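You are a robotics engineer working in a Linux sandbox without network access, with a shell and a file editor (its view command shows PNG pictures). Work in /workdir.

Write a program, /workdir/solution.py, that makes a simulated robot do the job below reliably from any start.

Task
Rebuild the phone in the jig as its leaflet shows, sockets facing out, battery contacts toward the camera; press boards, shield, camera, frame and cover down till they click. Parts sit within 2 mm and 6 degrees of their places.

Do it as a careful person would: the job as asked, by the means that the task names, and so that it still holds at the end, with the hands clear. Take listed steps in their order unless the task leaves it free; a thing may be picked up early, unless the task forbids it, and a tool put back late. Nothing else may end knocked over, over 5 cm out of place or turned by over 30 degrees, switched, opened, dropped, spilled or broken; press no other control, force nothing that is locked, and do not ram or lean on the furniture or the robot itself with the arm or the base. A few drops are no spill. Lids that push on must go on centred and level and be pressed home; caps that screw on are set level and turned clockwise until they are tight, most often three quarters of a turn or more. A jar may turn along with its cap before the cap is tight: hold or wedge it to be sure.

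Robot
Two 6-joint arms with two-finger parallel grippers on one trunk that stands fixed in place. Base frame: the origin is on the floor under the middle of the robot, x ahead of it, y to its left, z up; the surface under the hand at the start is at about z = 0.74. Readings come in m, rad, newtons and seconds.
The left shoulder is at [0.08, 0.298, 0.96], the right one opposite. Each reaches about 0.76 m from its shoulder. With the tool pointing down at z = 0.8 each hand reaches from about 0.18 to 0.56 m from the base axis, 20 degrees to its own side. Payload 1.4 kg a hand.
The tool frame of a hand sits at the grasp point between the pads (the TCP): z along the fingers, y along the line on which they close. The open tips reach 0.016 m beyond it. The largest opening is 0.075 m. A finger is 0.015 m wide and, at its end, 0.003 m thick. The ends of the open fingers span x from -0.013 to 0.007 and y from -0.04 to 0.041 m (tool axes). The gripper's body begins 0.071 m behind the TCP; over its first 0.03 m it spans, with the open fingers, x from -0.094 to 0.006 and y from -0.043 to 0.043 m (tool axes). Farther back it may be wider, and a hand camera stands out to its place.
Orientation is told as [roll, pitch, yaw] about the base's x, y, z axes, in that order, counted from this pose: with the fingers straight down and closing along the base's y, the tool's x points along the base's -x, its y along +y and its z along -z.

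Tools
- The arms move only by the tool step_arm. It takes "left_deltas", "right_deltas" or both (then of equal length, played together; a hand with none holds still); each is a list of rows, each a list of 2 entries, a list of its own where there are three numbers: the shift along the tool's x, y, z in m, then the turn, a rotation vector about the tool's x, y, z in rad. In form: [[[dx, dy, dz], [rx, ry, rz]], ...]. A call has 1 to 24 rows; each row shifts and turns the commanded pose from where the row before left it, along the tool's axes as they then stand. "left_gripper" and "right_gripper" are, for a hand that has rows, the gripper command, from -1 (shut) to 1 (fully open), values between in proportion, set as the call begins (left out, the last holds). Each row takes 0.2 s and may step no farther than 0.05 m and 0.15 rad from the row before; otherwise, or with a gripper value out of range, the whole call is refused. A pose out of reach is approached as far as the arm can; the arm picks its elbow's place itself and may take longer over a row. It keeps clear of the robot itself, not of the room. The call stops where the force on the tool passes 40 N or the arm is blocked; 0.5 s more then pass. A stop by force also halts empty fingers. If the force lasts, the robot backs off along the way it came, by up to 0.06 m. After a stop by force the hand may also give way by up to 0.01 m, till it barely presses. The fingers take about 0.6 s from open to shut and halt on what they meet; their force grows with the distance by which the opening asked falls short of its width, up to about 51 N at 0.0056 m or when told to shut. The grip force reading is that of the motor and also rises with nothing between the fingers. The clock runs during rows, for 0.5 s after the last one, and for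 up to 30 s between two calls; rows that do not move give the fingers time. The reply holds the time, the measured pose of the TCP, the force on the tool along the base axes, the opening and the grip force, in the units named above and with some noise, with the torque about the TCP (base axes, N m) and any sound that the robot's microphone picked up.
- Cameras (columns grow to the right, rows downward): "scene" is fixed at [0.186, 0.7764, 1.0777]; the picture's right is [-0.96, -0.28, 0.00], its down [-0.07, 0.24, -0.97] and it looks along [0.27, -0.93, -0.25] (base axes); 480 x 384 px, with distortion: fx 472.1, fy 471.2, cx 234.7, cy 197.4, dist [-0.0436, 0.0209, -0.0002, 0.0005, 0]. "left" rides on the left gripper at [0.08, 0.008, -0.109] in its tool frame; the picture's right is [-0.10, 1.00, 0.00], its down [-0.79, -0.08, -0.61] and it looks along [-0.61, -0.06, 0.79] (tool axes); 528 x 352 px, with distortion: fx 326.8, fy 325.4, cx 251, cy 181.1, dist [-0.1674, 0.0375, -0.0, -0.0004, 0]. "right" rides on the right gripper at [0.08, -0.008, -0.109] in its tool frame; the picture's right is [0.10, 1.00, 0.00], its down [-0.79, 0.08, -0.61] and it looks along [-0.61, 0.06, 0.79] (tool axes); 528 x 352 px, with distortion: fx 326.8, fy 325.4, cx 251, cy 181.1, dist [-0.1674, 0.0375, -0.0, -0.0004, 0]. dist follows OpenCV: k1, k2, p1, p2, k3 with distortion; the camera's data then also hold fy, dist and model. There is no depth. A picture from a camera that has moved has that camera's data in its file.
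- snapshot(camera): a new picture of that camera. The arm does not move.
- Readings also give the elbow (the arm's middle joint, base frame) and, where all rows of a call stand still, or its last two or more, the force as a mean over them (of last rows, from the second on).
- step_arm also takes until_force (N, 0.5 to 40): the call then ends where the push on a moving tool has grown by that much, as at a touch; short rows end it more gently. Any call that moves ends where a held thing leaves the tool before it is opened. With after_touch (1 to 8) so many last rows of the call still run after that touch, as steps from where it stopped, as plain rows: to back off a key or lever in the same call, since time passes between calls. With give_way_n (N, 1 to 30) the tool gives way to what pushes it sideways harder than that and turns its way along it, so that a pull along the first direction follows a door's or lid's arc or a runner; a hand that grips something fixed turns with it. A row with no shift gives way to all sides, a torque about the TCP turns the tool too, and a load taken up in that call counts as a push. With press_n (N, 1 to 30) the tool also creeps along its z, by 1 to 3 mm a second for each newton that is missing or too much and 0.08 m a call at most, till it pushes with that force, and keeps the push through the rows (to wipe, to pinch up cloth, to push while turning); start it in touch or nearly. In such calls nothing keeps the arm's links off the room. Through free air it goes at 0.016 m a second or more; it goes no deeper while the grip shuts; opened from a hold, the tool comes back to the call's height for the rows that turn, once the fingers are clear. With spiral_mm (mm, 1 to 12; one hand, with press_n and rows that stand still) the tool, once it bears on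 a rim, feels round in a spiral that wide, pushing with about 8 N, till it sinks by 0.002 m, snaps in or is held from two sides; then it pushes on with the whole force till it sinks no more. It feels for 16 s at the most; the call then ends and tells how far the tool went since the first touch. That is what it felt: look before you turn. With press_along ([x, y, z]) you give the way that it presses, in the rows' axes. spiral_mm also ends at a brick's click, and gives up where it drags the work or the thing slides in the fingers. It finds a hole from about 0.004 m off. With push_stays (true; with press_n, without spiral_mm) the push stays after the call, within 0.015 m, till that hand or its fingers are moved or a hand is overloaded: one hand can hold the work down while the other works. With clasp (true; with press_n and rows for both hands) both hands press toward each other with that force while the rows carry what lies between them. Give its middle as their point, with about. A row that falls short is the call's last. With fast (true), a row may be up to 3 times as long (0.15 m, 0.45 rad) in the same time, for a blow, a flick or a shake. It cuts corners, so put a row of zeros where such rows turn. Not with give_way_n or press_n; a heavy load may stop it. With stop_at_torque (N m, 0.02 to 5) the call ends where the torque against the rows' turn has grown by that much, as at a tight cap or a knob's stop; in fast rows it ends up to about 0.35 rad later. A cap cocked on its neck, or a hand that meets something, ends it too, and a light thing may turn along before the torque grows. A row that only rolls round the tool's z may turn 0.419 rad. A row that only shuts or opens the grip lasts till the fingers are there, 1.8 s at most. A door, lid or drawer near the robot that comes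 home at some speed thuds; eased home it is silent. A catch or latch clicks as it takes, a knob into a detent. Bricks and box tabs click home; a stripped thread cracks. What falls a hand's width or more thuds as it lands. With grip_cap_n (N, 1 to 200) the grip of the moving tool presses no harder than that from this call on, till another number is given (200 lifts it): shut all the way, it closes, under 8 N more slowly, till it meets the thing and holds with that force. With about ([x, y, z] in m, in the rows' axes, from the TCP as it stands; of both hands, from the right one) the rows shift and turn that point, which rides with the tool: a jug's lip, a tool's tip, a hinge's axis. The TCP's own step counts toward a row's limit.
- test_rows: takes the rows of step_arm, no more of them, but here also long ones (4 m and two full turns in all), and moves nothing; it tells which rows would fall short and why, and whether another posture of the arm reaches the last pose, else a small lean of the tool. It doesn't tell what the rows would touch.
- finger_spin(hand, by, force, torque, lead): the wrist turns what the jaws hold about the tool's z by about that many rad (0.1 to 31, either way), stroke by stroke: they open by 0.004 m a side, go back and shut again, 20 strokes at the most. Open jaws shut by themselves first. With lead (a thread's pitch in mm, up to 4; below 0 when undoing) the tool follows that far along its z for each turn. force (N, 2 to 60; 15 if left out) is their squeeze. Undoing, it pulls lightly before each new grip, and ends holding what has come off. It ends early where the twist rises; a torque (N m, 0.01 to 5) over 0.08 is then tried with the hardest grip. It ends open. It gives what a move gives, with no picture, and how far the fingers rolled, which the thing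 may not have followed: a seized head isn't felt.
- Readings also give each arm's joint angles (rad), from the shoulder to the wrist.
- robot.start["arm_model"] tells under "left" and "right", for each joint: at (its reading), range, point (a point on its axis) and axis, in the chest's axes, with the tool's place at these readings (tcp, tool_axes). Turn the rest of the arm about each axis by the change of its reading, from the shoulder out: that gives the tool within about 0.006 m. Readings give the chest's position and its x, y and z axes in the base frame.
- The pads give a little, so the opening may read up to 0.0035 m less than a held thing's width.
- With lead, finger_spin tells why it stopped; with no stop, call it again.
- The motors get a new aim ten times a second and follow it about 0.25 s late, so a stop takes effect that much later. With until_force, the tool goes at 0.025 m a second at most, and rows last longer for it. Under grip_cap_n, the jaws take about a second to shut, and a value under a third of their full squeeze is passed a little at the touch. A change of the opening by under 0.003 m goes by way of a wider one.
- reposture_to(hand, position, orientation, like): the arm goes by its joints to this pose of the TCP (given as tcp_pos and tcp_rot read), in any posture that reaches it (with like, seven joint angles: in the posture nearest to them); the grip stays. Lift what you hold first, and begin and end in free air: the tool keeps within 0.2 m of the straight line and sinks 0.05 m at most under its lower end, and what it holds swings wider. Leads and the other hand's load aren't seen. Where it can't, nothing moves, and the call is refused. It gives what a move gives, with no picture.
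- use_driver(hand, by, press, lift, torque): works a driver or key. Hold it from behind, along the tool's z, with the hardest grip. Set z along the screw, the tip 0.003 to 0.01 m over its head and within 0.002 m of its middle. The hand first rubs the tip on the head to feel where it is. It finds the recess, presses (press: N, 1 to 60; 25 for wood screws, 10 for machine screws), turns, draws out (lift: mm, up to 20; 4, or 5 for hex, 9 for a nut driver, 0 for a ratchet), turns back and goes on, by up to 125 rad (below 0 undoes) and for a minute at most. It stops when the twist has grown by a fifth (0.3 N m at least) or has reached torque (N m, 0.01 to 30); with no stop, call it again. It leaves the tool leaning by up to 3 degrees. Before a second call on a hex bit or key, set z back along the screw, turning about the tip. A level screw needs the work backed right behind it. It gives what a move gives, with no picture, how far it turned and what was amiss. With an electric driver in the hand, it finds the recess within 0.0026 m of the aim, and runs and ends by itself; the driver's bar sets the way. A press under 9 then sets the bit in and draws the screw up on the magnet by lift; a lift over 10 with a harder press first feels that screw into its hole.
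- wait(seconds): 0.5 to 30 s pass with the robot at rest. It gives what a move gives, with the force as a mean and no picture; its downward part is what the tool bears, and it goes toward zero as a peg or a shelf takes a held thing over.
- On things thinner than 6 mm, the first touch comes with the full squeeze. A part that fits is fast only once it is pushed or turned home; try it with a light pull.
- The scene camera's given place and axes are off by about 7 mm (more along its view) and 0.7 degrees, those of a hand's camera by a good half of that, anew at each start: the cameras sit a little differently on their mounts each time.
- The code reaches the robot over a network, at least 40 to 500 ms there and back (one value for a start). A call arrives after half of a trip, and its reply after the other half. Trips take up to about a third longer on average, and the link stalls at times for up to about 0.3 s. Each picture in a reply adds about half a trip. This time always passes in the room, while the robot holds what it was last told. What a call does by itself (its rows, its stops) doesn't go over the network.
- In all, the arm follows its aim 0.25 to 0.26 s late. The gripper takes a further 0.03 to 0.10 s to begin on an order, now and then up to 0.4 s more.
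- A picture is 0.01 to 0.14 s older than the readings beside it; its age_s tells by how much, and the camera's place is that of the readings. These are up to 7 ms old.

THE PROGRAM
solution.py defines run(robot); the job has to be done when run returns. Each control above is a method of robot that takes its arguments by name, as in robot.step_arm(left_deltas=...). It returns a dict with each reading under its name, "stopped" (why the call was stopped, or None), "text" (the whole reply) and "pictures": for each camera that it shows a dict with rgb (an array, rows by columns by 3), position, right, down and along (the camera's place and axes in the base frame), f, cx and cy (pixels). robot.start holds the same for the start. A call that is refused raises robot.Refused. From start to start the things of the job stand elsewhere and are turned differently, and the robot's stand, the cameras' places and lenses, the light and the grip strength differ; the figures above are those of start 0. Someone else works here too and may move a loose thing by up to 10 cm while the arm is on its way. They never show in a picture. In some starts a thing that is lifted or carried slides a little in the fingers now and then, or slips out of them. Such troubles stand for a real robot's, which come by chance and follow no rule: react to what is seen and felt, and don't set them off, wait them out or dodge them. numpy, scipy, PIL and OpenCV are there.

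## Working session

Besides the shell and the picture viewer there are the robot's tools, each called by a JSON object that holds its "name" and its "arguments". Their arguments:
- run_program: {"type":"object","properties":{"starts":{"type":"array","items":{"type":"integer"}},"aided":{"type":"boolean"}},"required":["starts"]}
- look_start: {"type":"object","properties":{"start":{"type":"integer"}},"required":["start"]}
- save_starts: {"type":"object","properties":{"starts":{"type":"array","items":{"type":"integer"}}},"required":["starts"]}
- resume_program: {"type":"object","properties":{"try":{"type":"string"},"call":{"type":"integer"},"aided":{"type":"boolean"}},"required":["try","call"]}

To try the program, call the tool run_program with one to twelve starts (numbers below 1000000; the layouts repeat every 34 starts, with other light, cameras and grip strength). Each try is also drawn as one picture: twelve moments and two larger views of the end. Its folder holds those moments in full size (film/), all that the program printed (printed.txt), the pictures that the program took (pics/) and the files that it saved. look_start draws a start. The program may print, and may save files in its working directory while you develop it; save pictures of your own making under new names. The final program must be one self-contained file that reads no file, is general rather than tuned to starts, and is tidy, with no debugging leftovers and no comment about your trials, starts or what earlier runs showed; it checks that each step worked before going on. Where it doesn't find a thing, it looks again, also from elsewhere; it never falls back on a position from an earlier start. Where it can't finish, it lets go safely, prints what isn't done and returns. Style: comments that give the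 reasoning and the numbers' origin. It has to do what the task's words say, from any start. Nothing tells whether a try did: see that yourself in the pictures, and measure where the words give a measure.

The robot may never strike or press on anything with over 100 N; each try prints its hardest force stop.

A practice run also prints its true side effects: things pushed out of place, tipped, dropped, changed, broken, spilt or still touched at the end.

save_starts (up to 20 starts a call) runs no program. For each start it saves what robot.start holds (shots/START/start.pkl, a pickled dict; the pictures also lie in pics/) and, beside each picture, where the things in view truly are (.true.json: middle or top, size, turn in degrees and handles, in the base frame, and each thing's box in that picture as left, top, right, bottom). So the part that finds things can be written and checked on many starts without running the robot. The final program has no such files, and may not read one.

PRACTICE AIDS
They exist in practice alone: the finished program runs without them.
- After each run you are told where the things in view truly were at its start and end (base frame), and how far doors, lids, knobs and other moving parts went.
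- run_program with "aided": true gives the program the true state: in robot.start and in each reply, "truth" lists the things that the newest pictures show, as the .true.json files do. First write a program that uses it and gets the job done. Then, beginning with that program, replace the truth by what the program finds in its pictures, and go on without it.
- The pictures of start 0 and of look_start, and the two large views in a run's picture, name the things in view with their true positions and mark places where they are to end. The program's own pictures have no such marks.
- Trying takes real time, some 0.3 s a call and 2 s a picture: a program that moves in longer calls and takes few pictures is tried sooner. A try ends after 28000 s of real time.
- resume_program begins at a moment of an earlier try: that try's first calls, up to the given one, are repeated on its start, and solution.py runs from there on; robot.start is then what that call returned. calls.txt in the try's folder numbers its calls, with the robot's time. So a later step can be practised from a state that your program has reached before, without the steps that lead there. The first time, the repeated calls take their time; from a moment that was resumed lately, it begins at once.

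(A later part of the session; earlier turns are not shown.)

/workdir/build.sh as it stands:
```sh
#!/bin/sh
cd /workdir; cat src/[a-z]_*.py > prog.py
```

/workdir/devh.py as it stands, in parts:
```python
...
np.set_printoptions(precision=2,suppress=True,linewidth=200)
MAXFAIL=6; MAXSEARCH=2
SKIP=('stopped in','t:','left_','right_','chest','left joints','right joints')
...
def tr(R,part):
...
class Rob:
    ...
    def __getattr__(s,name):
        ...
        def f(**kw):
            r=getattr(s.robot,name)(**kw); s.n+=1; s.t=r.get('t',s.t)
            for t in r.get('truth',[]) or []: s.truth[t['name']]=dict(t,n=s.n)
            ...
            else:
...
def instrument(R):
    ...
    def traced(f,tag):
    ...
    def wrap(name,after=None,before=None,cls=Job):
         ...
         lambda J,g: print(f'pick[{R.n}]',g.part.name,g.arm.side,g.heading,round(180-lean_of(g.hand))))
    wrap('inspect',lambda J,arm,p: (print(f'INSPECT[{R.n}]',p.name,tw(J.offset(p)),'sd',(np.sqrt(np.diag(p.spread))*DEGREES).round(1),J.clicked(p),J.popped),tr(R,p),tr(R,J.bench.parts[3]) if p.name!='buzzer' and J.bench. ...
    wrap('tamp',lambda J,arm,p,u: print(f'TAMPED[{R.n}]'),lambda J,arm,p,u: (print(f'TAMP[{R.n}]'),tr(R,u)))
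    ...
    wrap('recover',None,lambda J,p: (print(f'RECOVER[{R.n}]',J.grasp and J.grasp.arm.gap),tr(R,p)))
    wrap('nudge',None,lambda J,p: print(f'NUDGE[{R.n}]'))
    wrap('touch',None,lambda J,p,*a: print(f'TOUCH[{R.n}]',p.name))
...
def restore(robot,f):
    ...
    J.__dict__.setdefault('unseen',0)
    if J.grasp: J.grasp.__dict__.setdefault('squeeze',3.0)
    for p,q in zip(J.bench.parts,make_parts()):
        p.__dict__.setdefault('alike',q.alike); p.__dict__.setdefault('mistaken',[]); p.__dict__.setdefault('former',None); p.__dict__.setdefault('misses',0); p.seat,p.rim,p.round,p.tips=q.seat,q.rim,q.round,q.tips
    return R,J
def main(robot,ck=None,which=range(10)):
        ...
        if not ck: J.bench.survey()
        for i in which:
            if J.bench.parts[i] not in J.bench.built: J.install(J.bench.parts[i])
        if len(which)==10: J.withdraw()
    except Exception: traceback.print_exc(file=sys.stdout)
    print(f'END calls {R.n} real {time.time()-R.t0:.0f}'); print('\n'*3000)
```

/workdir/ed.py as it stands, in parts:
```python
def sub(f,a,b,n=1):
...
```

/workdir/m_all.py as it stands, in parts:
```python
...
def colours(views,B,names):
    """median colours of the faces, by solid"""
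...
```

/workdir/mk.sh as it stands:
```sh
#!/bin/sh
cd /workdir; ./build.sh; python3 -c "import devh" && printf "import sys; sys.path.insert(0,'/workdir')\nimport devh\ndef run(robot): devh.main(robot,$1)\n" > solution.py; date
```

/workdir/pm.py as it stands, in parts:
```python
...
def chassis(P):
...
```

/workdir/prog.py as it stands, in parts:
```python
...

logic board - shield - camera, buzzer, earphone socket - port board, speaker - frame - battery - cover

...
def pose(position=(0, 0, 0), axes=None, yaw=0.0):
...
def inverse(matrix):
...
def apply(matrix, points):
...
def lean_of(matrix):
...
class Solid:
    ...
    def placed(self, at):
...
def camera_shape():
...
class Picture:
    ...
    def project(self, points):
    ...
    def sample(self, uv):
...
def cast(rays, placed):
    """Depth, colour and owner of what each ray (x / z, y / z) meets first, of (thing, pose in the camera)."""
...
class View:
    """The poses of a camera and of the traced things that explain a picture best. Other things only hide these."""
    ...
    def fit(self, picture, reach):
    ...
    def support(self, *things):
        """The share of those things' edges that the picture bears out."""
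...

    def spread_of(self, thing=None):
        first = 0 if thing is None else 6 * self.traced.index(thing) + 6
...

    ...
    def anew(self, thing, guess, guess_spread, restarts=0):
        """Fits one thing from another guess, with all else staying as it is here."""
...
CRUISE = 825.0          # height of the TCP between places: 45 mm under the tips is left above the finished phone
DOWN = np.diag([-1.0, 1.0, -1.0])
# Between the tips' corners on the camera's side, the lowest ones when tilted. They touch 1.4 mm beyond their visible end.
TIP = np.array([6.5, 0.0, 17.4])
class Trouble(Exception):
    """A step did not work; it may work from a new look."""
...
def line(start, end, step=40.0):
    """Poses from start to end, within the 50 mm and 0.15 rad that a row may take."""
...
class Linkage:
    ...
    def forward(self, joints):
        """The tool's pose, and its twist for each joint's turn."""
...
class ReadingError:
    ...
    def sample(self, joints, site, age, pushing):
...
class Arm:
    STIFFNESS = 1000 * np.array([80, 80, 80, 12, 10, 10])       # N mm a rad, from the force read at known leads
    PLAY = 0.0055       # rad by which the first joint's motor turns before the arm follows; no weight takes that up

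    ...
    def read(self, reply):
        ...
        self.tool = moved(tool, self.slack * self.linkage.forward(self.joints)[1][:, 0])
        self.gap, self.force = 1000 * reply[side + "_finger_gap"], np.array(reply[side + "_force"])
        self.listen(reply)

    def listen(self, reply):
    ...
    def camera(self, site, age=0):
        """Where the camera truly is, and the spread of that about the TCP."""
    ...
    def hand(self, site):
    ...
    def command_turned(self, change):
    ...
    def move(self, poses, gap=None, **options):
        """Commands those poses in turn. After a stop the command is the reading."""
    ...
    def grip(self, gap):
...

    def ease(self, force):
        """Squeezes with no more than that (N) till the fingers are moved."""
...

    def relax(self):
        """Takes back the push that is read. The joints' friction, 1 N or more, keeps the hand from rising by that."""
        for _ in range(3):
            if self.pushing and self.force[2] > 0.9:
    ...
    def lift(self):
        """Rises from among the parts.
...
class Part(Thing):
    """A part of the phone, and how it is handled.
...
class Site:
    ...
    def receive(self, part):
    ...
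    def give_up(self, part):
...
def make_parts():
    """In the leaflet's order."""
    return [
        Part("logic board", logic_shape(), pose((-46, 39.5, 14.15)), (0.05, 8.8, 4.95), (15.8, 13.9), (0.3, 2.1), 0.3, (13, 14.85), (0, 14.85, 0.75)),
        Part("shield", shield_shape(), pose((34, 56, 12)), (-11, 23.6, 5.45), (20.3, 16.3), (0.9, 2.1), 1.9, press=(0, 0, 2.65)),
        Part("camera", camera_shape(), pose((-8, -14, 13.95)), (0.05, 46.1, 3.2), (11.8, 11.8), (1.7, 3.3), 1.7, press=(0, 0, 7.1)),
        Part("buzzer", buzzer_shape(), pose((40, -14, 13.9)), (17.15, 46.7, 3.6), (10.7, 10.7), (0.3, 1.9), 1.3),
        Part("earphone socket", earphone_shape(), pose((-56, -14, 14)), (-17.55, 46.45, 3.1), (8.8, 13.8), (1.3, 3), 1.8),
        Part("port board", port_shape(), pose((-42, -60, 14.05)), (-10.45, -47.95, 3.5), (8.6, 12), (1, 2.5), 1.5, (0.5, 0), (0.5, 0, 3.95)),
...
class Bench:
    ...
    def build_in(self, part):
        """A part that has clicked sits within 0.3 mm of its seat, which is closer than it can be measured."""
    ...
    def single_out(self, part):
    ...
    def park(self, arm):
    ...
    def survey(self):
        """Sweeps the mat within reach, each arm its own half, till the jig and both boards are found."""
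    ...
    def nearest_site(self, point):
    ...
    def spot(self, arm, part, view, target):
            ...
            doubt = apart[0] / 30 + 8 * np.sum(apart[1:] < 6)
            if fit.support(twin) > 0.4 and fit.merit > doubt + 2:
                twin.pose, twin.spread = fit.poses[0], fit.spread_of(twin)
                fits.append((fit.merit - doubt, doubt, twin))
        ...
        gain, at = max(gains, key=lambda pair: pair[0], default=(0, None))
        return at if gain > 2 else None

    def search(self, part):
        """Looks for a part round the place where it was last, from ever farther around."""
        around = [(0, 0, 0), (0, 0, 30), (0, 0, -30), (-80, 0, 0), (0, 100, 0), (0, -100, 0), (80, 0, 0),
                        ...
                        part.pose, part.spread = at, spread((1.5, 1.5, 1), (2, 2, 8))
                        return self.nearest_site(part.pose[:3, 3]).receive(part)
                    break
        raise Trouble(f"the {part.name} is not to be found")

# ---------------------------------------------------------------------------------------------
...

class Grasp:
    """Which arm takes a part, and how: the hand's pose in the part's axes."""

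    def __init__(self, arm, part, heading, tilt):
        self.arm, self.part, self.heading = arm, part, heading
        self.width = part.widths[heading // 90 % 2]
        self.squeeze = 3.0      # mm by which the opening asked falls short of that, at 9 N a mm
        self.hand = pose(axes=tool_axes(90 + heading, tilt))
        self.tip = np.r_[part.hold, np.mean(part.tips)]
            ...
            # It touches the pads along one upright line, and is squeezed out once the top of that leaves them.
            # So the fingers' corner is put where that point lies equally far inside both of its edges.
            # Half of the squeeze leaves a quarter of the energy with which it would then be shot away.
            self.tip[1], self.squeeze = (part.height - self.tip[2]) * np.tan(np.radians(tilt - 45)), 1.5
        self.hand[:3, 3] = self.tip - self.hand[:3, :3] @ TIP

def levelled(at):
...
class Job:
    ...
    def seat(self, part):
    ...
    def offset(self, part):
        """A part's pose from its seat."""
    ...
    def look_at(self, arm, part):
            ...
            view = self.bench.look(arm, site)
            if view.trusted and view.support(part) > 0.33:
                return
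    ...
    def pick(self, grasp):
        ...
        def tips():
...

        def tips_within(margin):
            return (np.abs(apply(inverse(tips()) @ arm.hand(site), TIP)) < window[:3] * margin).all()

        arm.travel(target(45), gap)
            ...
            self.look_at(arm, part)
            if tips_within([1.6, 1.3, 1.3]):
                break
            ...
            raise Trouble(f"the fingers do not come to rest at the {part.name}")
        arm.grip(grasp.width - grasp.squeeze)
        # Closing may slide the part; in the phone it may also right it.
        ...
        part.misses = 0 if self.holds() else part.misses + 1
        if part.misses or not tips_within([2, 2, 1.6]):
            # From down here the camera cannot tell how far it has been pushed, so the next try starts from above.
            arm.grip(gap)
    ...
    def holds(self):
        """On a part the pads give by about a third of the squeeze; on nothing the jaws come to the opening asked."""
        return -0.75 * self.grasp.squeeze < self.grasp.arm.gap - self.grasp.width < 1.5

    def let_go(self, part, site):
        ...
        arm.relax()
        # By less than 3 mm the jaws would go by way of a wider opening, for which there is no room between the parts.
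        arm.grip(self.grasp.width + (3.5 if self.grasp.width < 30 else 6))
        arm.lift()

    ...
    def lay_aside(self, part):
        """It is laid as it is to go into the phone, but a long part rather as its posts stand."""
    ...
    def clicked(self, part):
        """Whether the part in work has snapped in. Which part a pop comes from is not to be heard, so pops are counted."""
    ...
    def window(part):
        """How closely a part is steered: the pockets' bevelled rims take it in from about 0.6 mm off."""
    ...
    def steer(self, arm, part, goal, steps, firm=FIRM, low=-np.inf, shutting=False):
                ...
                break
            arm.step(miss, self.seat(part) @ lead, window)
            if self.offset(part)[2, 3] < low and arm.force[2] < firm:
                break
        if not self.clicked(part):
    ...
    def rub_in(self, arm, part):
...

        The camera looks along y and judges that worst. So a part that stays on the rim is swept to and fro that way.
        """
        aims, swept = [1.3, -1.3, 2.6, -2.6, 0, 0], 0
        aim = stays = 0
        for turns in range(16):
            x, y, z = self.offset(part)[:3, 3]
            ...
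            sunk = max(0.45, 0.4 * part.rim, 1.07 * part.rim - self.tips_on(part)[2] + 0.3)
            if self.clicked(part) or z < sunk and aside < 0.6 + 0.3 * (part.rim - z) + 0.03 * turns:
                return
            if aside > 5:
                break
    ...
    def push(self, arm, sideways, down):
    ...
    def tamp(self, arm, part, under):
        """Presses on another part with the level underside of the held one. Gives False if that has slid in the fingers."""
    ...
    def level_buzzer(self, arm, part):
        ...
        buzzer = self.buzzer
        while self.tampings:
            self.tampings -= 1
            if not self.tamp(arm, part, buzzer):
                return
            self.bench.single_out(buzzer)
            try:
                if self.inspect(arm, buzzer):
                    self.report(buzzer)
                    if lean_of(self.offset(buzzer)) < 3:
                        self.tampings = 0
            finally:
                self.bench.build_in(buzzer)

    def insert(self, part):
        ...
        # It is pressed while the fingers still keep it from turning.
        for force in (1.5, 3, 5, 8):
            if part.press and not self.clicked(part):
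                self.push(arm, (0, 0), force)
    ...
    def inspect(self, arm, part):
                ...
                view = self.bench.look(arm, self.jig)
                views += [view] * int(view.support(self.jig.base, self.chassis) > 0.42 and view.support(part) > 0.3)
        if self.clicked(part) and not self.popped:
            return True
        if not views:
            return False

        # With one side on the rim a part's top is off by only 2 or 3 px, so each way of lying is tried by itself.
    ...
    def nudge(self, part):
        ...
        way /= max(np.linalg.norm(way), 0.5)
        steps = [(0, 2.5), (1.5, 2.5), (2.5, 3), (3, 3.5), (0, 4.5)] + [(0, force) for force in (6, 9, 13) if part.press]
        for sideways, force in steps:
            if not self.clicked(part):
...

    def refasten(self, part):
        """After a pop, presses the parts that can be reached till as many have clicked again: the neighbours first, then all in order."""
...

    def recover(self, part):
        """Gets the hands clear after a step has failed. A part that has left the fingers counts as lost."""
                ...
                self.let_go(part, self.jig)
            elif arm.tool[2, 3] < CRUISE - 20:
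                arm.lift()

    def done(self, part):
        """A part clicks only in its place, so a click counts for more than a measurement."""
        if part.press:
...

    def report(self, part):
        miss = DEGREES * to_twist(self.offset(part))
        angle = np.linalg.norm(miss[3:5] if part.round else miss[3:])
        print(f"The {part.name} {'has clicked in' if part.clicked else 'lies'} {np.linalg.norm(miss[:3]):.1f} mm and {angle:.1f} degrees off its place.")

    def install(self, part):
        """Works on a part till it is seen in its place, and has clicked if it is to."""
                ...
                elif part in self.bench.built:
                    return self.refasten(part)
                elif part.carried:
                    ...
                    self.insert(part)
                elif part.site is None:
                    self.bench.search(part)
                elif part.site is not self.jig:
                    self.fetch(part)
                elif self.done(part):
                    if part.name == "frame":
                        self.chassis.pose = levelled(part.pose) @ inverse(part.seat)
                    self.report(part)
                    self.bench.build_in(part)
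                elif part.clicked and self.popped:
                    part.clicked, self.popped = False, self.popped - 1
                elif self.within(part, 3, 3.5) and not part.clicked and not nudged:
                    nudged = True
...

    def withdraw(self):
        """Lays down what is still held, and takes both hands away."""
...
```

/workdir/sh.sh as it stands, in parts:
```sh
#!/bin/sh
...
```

```bash
cd /workdir; cat ed.py; cp prog.py old/prog_059.py; cat > e60.py <<'EOF'
from ed import *
# ---- vision: colour gain, silhouettes of faces seen nearly edge-on
sub(C,'''    def spread_of(self, thing=None):''','''    def gain(self, thing):
        """How much better a drawing of it all correlates with the picture for having that thing in it.

        An empty pocket may bear out a part's edges, but not its colours. A part in the phone gains
        0.04 to 0.6, one that is missing 0.02 at most. Silver before the white board gains nothing.
        """
        picture = self.picture
        uv = picture.project(apply(self.placed[self.traced.index(thing)][1], thing.corners))
        size = np.ptp(uv, axis=0).max()
        step, margin = max(0.7, size / 50), 4 + 0.15 * size
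        grid = np.stack(np.meshgrid(*(np.arange(low - margin, high + margin, step) for low, high in zip(uv.min(0), uv.max(0)))), -1)
        inside = picture.inside(grid)
        if not inside.any():
            return 0

        def shades(rgb):
            rgb = np.sqrt(np.maximum(rgb[inside], 0))
            rgb = (rgb - rgb.mean(0)).ravel()
            return rgb / (np.linalg.norm(rgb) + 1e-3)

        def drawing(placed):
            return shades(cv2.GaussianBlur(cast(grid / picture.f, placed)[1], (0, 0), 1.1 / step)[..., :3])

        return (drawing(self.placed) - drawing([pair for pair in self.placed if pair[0] is not thing])) @ shades(picture.sample(grid))

    def spread_of(self, thing=None):''')
# ---- arm
sub(D,'''    PLAY = 0.0055''','''    FRICTION = 1000 * np.array([1, 1.2, 0.9, 0.35, 0.15, 0.1])  # N mm that the joints read in free air
    PLAY = 0.0055''')
sub(D,'''np.array(reply[side + "_force"])
''','''np.array(reply[side + "_force"])
        self.moment = 1000 * np.array(reply[side + "_moment"])
''')
sub(D,'''    def relax(self):
        """Takes back the push that is read. The joints' friction, 1 N or more, keeps the hand from rising by that."""
''','''    def unwind(self):
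        """Takes back a sideways push, such as builds up when steering against a wall, to what the joints' friction holds.

        Along the outstretched arm that friction alone reads up to 9 N.
        """
        if np.hypot(*self.force[:2]) > 10:
            tool, jacobian = self.linkage.forward(self.joints)
            torque = jacobian.T @ np.r_[self.force, self.moment] / self.FRICTION
            upright = jacobian.T @ np.r_[UP, np.cross(tool[:3, :3] @ TIP, UP)] / self.FRICTION
            torque -= upright * (upright @ torque) / (upright @ upright)
            excess = self.FRICTION * (torque - np.clip(torque, -1, 1))
            self.move(line(self.command, self.command_turned(excess / self.STIFFNESS), 6))

    def relax(self):
        """Takes back the push that is read. The joints' friction, 1 N or more, keeps the hand from rising by that."""
        self.unwind()
''')
sub(D,'''DOWN = np.diag''','''UP = np.array([0, 0, 1.0])
DOWN = np.diag''')
sub(D,'''    def ease(self, force):''','''    def loosen(self):
        """Opens just enough: by under 3 mm the jaws would go by way of a wider opening, for which there is no room."""
        self.grip(self.gap + (3.5 if self.gap < 30 else 7))

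    def ease(self, force):''')
# ---- parts
sub(E,'''(20.3, 16.3), (0.9, 2.1), 1.9''','''(20.3, 16.3), (0, 1.2), 1.9''')
cam='''        Part("camera", camera_shape(), pose((-8, -14, 13.95)), (0.05, 46.1, 3.2), (11.8, 11.8), (1.7, 3.3), 1.7, press=(0, 0, 7.1)),
'''
sub(E,cam,'')
sub(E,'''        Part("earphone socket"''',cam+'''        Part("earphone socket"''')
sub(E,'''    """In the leaflet's order."""''','''    """In the leaflet's order. Where that is free, the buzzer comes first, as its fingers would brush the camera."""''')
sub(E,'''(15.8, 13.9), (0.3, 2.1)''','''(15.8, 13.9), (0.4, 1.8)''')
sub(A,'''logic board - shield - camera, buzzer, earphone socket''','''logic board - shield - buzzer, camera, earphone socket''')
sub(E,'''            if fit.support(twin) > 0.4 and fit.merit > doubt + 2:
''','''            if fit.support(twin) > 0.3 and fit.merit > doubt - 4:
                doubt += 60 * (0.05 - np.clip(fit.gain(twin), -0.2, 0.2))
''')
sub(E,'''        """Looks for a part round the place where it was last, from ever farther around."""''','''        """Looks for a part round the place where it was last, from ever farther around. Gives whether it is found."""''')
sub(E,'''                        return self.nearest_site(part.pose[:3, 3]).receive(part)
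                    break
        raise Trouble(f"the {part.name} is not to be found")''','''                        self.nearest_site(part.pose[:3, 3]).receive(part)
                        return True
                    break
        return False''')
# ---- job
sub(F,'''        self.squeeze = 3.0      # mm by which the opening asked falls short of that, at 9 N a mm
''','')
sub(F,'''class Grasp:
    """Which arm takes a part, and how: the hand's pose in the part's axes."""
''','''class Grasp:
    """Which arm takes a part, and how: the hand's pose in the part's axes."""

    SQUEEZE = 3.0       # mm by which the opening asked falls short of the part's width, at 9 N a mm
''')
sub(F,'''            # So the fingers' corner is put where that point lies equally far inside both of its edges.
            # Half of the squeeze leaves a quarter of the energy with which it would then be shot away.
            self.tip[1], self.squeeze = (part.height - self.tip[2]) * np.tan(np.radians(tilt - 45)), 1.5
''','''            # So the pads' corner, 1.4 mm up the fingers, is put where that point lies equally far inside both of its edges.
            lean = np.radians(tilt)
            self.tip[1] = (part.height - self.tip[2] - 1.4 * np.cos(lean)) * np.tan(lean - np.pi / 4) + 1.4 * np.sin(lean)
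''')
sub(F,'''            if view.trusted and view.support(part) > 0.33:''','''            if view.trusted and view.support(part) + view.gain(part) > 0.3:''')
sub(F,'''        def tips_within(margin):
            return (np.abs(apply(inverse(tips()) @ arm.hand(site), TIP)) < window[:3] * margin).all()
''','''        def astray():
            return apply(inverse(tips()) @ arm.hand(site), TIP) / window[:3]
''')
sub(F,'''            if tips_within([1.6, 1.3, 1.3]):''','''            if (np.abs(astray()) < [1.6, 1.3, 1.3]).all():''')
sub(F,'''grasp.width - grasp.squeeze''','''grasp.width - grasp.SQUEEZE''')
sub(F,'''        if part.misses or not tips_within([2, 2, 1.6]):
''','''        if part.misses or np.abs(astray()[:2]).max() > 2.5 or not -3 < astray()[2] < 2:
''')
sub(F,'''-0.75 * self.grasp.squeeze''','''-0.7 * Grasp.SQUEEZE''')
sub(F,'''        # By less than 3 mm the jaws would go by way of a wider opening, for which there is no room between the parts.
        arm.grip(self.grasp.width + (3.5 if self.grasp.width < 30 else 6))
''','''        arm.loosen()
''')
sub(F,'''            arm.step(miss, self.seat(part) @ lead, window)
''','''            arm.step(miss, self.seat(part) @ lead, window)
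            arm.unwind()
''')
sub(F,'''        aim = stays = 0
''','''        aim = stays = lows = 0
''')
sub(F,'''            if self.clicked(part) or z < sunk and aside < 0.6 + 0.3 * (part.rim - z) + 0.03 * turns:
                return
''','''            lows = lows + 1 if z < sunk and abs(x) < 1.2 and aside < 2.5 else 0
            if self.clicked(part) or lows > 2 or z < sunk and aside < 0.6 + 0.3 * (part.rim - z) + 0.03 * turns:
                return
''')
sub(F,'''        The camera looks along y and judges that worst. So a part that stays on the rim is swept to and fro that way.
''','''        The camera looks along y and judges that worst. So a part that stays on the rim is swept to and fro that way,
        and one that stays low is taken to be in.
''')
sub(F,'''        while self.tampings:
            self.tampings -= 1
            if not self.tamp(arm, part, buzzer):
                return
            self.bench.single_out(buzzer)
            try:
                if self.inspect(arm, buzzer):
                    self.report(buzzer)
                    if lean_of(self.offset(buzzer)) < 3:
                        self.tampings = 0
            finally:
                self.bench.build_in(buzzer)
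''','''        while self.tampings and buzzer in self.bench.built:
            self.tampings -= 1
            if not self.tamp(arm, part, buzzer):
                return
            self.bench.single_out(buzzer)
            self.check(arm, buzzer)
            if self.done(buzzer):
                self.tampings *= lean_of(self.offset(buzzer)) > 3
                self.accept(buzzer)
''')
sub(F,'''        for force in (1.5, 3, 5, 8):
            if part.press''','''        for force in (1.5, 3, 5):
            if part.press''')
sub(F,'''        if not views:
            return False
''','''        if not views or np.mean([view.gain(part) for view in views]) < 0.025:
            return False
''')
sub(F,'''int(view.support(self.jig.base, self.chassis) > 0.42 and view.support(part) > 0.3)''','''int(view.support(self.jig.base, self.chassis) > 0.42 and view.support(part) + view.gain(part) > 0.3)''')
sub(F,'''        steps = [(0, 2.5), (1.5, 2.5), (2.5, 3), (3, 3.5), (0, 4.5)] + [(0, force) for force in (6, 9, 13) if part.press]
''','''        # From 8 N on, a push on the shield levers the logic board out of its catches. Only the lids take more.
        steps = [(0, 2.5), (1.5, 2.5), (2.5, 3), (3, 3.5), (0, 4.5)] + [(0, 6)] * bool(part.press) + [(0, 9), (0, 12)] * part.lid
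''')
i=open(F).read(); a=i.index('    def refasten(self, part):'); b=i.index('    def recover(self, part):')
open(F,'w').write(i[:a]+'''    def refasten(self):
        """After a pop, measures the parts with catches that lie open. One that has sprung up is to be put in anew.

        If all seem to be in their places, they are pressed till as many have clicked again.
        """
        fastened = [part for part in self.bench.parts if part.press and part in self.bench.built]
        lids = [part for part in fastened if part.lid]
        if lids:
            fastened = [part for part in fastened if part.seat[2, 3] + part.height > lids[-1].seat[2, 3] + lids[-1].height - 0.1]
        for part in fastened:
            if self.popped:
                self.bench.single_out(part)
                there = self.inspect(self.grasp.arm, part)
                if there and self.within(part, 1.5, 0.8):
                    self.bench.build_in(part)
                    continue
                self.unfasten(part)
                if not there:
                    self.jig.give_up(part)
                return
        for part in fastened:
            if self.popped:
                print(f"Something has popped; pressing the {part.name} again.")
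                arm = self.touch(part)
                for force in (2.5, 4, 5.5):
                    self.clicked(part)
                    if self.popped:
                        self.push(arm, (0, 0), force)
                arm.lift()
                self.clicked(part)

    def unfasten(self, part):
        print(f"The {part.name} has popped out.")
        part.clicked, self.popped = False, self.popped - 1

'''+i[b:])
sub(F,'''            elif arm.tool[2, 3] < CRUISE - 20:
                arm.lift()
''','''            elif arm.tool[2, 3] < CRUISE - 20:
                if not arm.held and self.grasp and self.holds():
                    arm.loosen()
                arm.lift()
''')
sub(F,'''    def report(self, part):
        miss''','''    def accept(self, part):
        if part.name == "frame":
            self.chassis.pose = levelled(part.pose) @ inverse(part.seat)
        miss''')
sub(F,'''{angle:.1f} degrees off its place.")
''','''{angle:.1f} degrees off its place.")
        self.bench.build_in(part)
''')
sub(F,'''                    if part.name == "frame":
                        self.chassis.pose = levelled(part.pose) @ inverse(part.seat)
                    self.report(part)
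                    self.bench.build_in(part)
''','''                    self.accept(part)
''')
sub(F,'''                    part.clicked, self.popped = False, self.popped - 1
                elif''','''                    self.unfasten(part)
                elif''')
sub(F,'''return self.refasten(part)''','''return self.refasten()''')
sub(F,'''                elif part.site is None:
                    self.bench.search(part)
''','''                elif part.site is None:
                    if not (self.bench.search(part) or self.bench.search(part)):
                        break
''')
i=open(F).read(); a=i.index('    def withdraw(self):')
open(F,'w').write(i[:a]+'''    def missing(self):
        return [part for part in self.bench.parts if part not in self.bench.built]

    def rebuild(self):
        """Always takes up the first part that is missing, as one may also pop or be knocked out again."""
        for _ in range(2 * len(self.bench.parts)):
            if self.missing():
                self.install(self.missing()[0])

    def withdraw(self):
        """Lays down what is still held, and takes both hands away. A move that is stopped is tried again."""
        for arm, _ in itertools.product(self.bench.arms, range(3)):
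            try:
                if arm.held and self.holds():
                    self.lay_aside(arm.held)
                self.bench.park(arm)
            except Trouble as trouble:
                print(trouble)


def run(robot):
    job = Job(robot)
    try:
        job.bench.survey()
        job.rebuild()
    except Trouble as trouble:
        print(trouble)
    job.withdraw()
    if job.missing():
        print("Not in the phone: " + ", ".join(part.name for part in job.missing()))
    elif job.popped:
        print("A part has popped and has not clicked in again.")
    else:
        print("The phone is rebuilt.")
''')
EOF
python3 e60.py; ./build.sh; python3 -c "import prog"; cat u22.py
```

```text
def sub(f,a,b,n=1):
    s=open(f).read(); assert s.count(a)>=1,(f,a)
    if n==1: assert s.count(a)==1,(f,a,s.count(a))
    open(f,'w').write(s.replace(a,b))
A='src/a_geometry.py';B='src/b_shapes.py'; C='src/c_vision.py'; D='src/d_arm.py'; E='src/e_bench.py'; F='src/f_job.py'
from devh import *
import sys
class X: pass
def load(ck):
    n,start,J=pickle.load(open(ck,'rb'))
    fresh={p.name:p for p in make_parts()}
    for p in J.bench.parts: p.alike=fresh[p.name].alike; p.mistaken=[]
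    return J
m0=max
T=[('040_start36',344,346,'shield,earphone socket,logic board'),('040_start36',344,348,'shield'),('040_start36',50,52,'camera,shield,buzzer,port board'),('040_start36',121,123,'camera'),('040_start36',234,236,'speaker,buzzer'),('040_start36',294,296,'speaker'),('040_start36',385,387,'earphone socket'),('040_start36',439,442,'battery'),('040_start36',505,508,'frame'),
 ('043_start55',211,225,'buzzer,speaker,earphone socket'),('043_start55',211,228,'buzzer,port board'),('043_start55',211,234,'buzzer')]
for run,ck,k,names in T:
  for name in names.split(','):
    J=load(f'runs/{run}/ck_{ck}.pkl'); b=J.bench
    v=loadview(f'runs/{run}/z/{k:03d}.pkl')
    arm=X(); arm.fingers=[t for t in v.traced if t.name=='fingers'][0]
    p=[p for p in b.parts if p.name==name][0]
    if run.startswith('043'): p.carried=False; p.pose=J.seat(p)
    b.boards[0].layout=b.boards[1].layout={}
    G=[]
    def mx(a,*r,**k):
        if 'default' in k: G.extend(round(g[0],1) for g in a)
        return m0(a,*r,**k)
    S.max=mx
    t0=time.process_time(); f=b.spot(arm,p,v,p.pose[:3,3]+[20,-20,0])
    print(k,name,'%.1fs'%(time.process_time()-t0),'last',p.pose[:3,3].round(),round(yaw_of(p.pose)),f is not None and (f[:3,3].round(1),round(yaw_of(f)),round(lean_of(f))),np.array(G))
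```

```bash
cd /workdir; python3 - <<'EOF'
from ed import *
H='devh.py'
sub(H,"tr(R,J.bench.parts[3]) if p.name!='buzzer' and J.bench.parts[3] in J.bench.built else 0","tr(R,J.buzzer) if p.name!='buzzer' and J.buzzer in J.bench.built else 0")
sub(H,"""        for i in which:
            if J.bench.parts[i] not in J.bench.built: J.install(J.bench.parts[i])
""","""        for _ in range(20):
            m=[J.bench.parts[i] for i in which if J.bench.parts[i] not in J.bench.built]
            if m: J.install(m[0])
""")
sub(H,"    if J.grasp: J.grasp.__dict__.setdefault('squeeze',3.0)\n","")
sub(H,"    for p,q in zip(J.bench.parts,make_parts()):\n","    Q={q.name:q for q in make_parts()}\n    for p in J.bench.parts:\n        q=Q[p.name]\n")
sub(H,"    wrap('nudge',None","""    unw0=Arm.unwind
    def unwind(a):
        if np.hypot(*a.force[:2])>10:
            F0=a.force; t0=apply(a.tool,TIP); tau=a.linkage.forward(a.joints)[1].T@np.r_[a.force,a.moment]/1000; unw0(a); print(f'UNWIND[{R.n}]',F0,'tau',tau,'->',a.force,'moved',(apply(a.tool,TIP)-t0).round(1))
    Arm.unwind=unwind
    gain0=View.gain
    def gain(v,t):
        g=gain0(v,t); print(f' gain {t.name[:4]} {g:.2f}'); return g
    View.gain=gain
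    wrap('nudge',None""")
sub(H,"    print(f'END calls","    print('POPPED',J.popped,'missing',[p.name for p in J.missing()])\n    print(f'END calls")
EOF
sed -i 's/\^ sight/^ sight\\|^ gain/' sh.sh; time python3 u22.py
```

```text
346 shield 5.6s last [501. 184. 792.] -126 False []
346 earphone socket 5.4s last [497. 290. 754.] -124 (array([496.9, 290.3, 753.4]), -124, 3) [29.9 29.9 29.9 29.7 29.7 29.8 29.9 29.9]
346 logic board 5.7s last [535. 251. 754.] -124 (array([535. , 251.4, 754.3]), -124, 1) [55.6 55.6 55.8 55.8 55.8 55.8]
348 shield 4.5s last [501. 184. 792.] -126 (array([504.6, 178.8, 746. ]), -127, 2) [16.2]
52 camera 5.8s last [470. 254. 799.] -126 (array([471.6, 250.1, 753.2]), -114, 2) [25.  25.  25.  25.  25.2 25.2 25.2 25.2]
52 shield 5.9s last [503. 177. 752.] -124 (array([502.6, 177.5, 754. ]), -122, 2) [ 16.4  16.5 -14.3  -4.8  -4.8 -20.7 -13.9 -14. ]
52 buzzer 5.8s last [443. 211. 754.] -124 (array([442.7, 210.7, 753.2]), -124, 3) [15.6 15.6 15.6 15.6 15.6 15.6 15.6 15.6]
52 port board 6.9s last [451. 304. 754.] -124 (array([451. , 304.1, 753.4]), -124, 1) [39.7 39.7 39.7 39.7 39.7 39.7 39.7 39.7]
123 camera 6.6s last [524. 129. 807.] -96 (array([528.9, 148.2, 739.7]), -85, 1) [25.  25.  25.  25.  23.8 23.8 23.8 23.8]
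236 speaker 6.0s last [413. 256. 796.] -125 (array([414.7, 251.3, 752.8]), -124, 1) [41.6 41.6 41.6 41.6 41.6 41.6 41.6 41.6]
236 buzzer 5.9s last [443. 211. 754.] -124 (array([443. , 210.6, 753.1]), -125, 1) [21.1 21.1 21.1 21.1 21.1 21.1 21.1 21.1]
296 speaker 8.7s last [470.  92. 804.] -94 (array([464.4, 128.7, 740.6]), -176, 0) [37.4 37.4 37.4 37.4 14.1 14.1 14.1 14.1]
387 earphone socket 4.7s last [560.  59. 818.] -94 (array([560. ,  57.7, 767.9]), -95, 4) [26.3 26.2 25.9 24.6]
442 battery 6.3s last [320. -80. 793.] -27 (array([337.1, -91.1, 753.1]), -23, 0) [101.7 101.7 101.7 101.8 101.8 101.7 101.7 101.7]
508 frame 10.3s last [432. -86. 795.] -117 (array([453.6, -84.8, 751.3]), -114, 3) [157.8 158.  158.4 158.1 156.5 156.5  34.8  22.5]
225 buzzer 8.3s last [684.  34. 768.] -91 (array([804.3, -27.4, 740.4]), -91, 0) [4.9 4.9 4.9 4.9 4.9 5.1 5.1 5.1]
225 speaker 7.7s last [589.  40. 767.] -91 False [-27.5 -23.2 -23.4 -24.2]
225 earphone socket 8.0s last [684.  69. 767.] -91 (array([805. , -26.2, 740.9]), -165, 2) [  4.    3.9   4.3  -1.5 -19.4 -20.2 -21.8 -22.6]
228 buzzer 8.2s last [684.  34. 768.] -91 (array([818.1, -33. , 740.2]), -91, 0) [6.8 6.8 6.8 6.8 6.8 6.8 6.8 6.8]
228 port board 9.9s last [590.  64. 767.] -91 False [-29.5 -34.2 -29.2 -29.1 -29.1 -35.1 -35.1 -29.7]
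234 buzzer 7.3s last [684.  34. 768.] -91 False [-19.6 -19.7 -19.7 -19.7 -19.  -19.  -18.9 -19.6]
real	2m24.588s
user	2m23.957s
sys	0m0.820s
```

```bash
cd /workdir; python3 - <<'EOF'
from ed import *
sub(E,"return at if gain > 2 else None","return at if gain > 8 else None      # parts come to 15 or more, odd things on the mat to 7")
sub('devh.py',"            r=getattr(s.robot,name)(**kw); s.n+=1","            if time.time()-s.t0>MAXTIME: raise RuntimeError('out of real time')\n            r=getattr(s.robot,name)(**kw); s.n+=1")
sub('devh.py',"MAXFAIL=6;","MAXTIME=2700; MAXFAIL=6;")
EOF
./mk.sh ""; cp prog.py old/prog_060.py; nproc; free -m; df -h . | tail -1; du -sh runs
```

```text
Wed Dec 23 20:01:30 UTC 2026
2
               total        used        free      shared  buff/cache   available
Mem:            3984         396        3416          13         408        3587
Swap:              0           0           0
/dev/vda        252G  6.8G   75G   9% /
4.9G	runs
```

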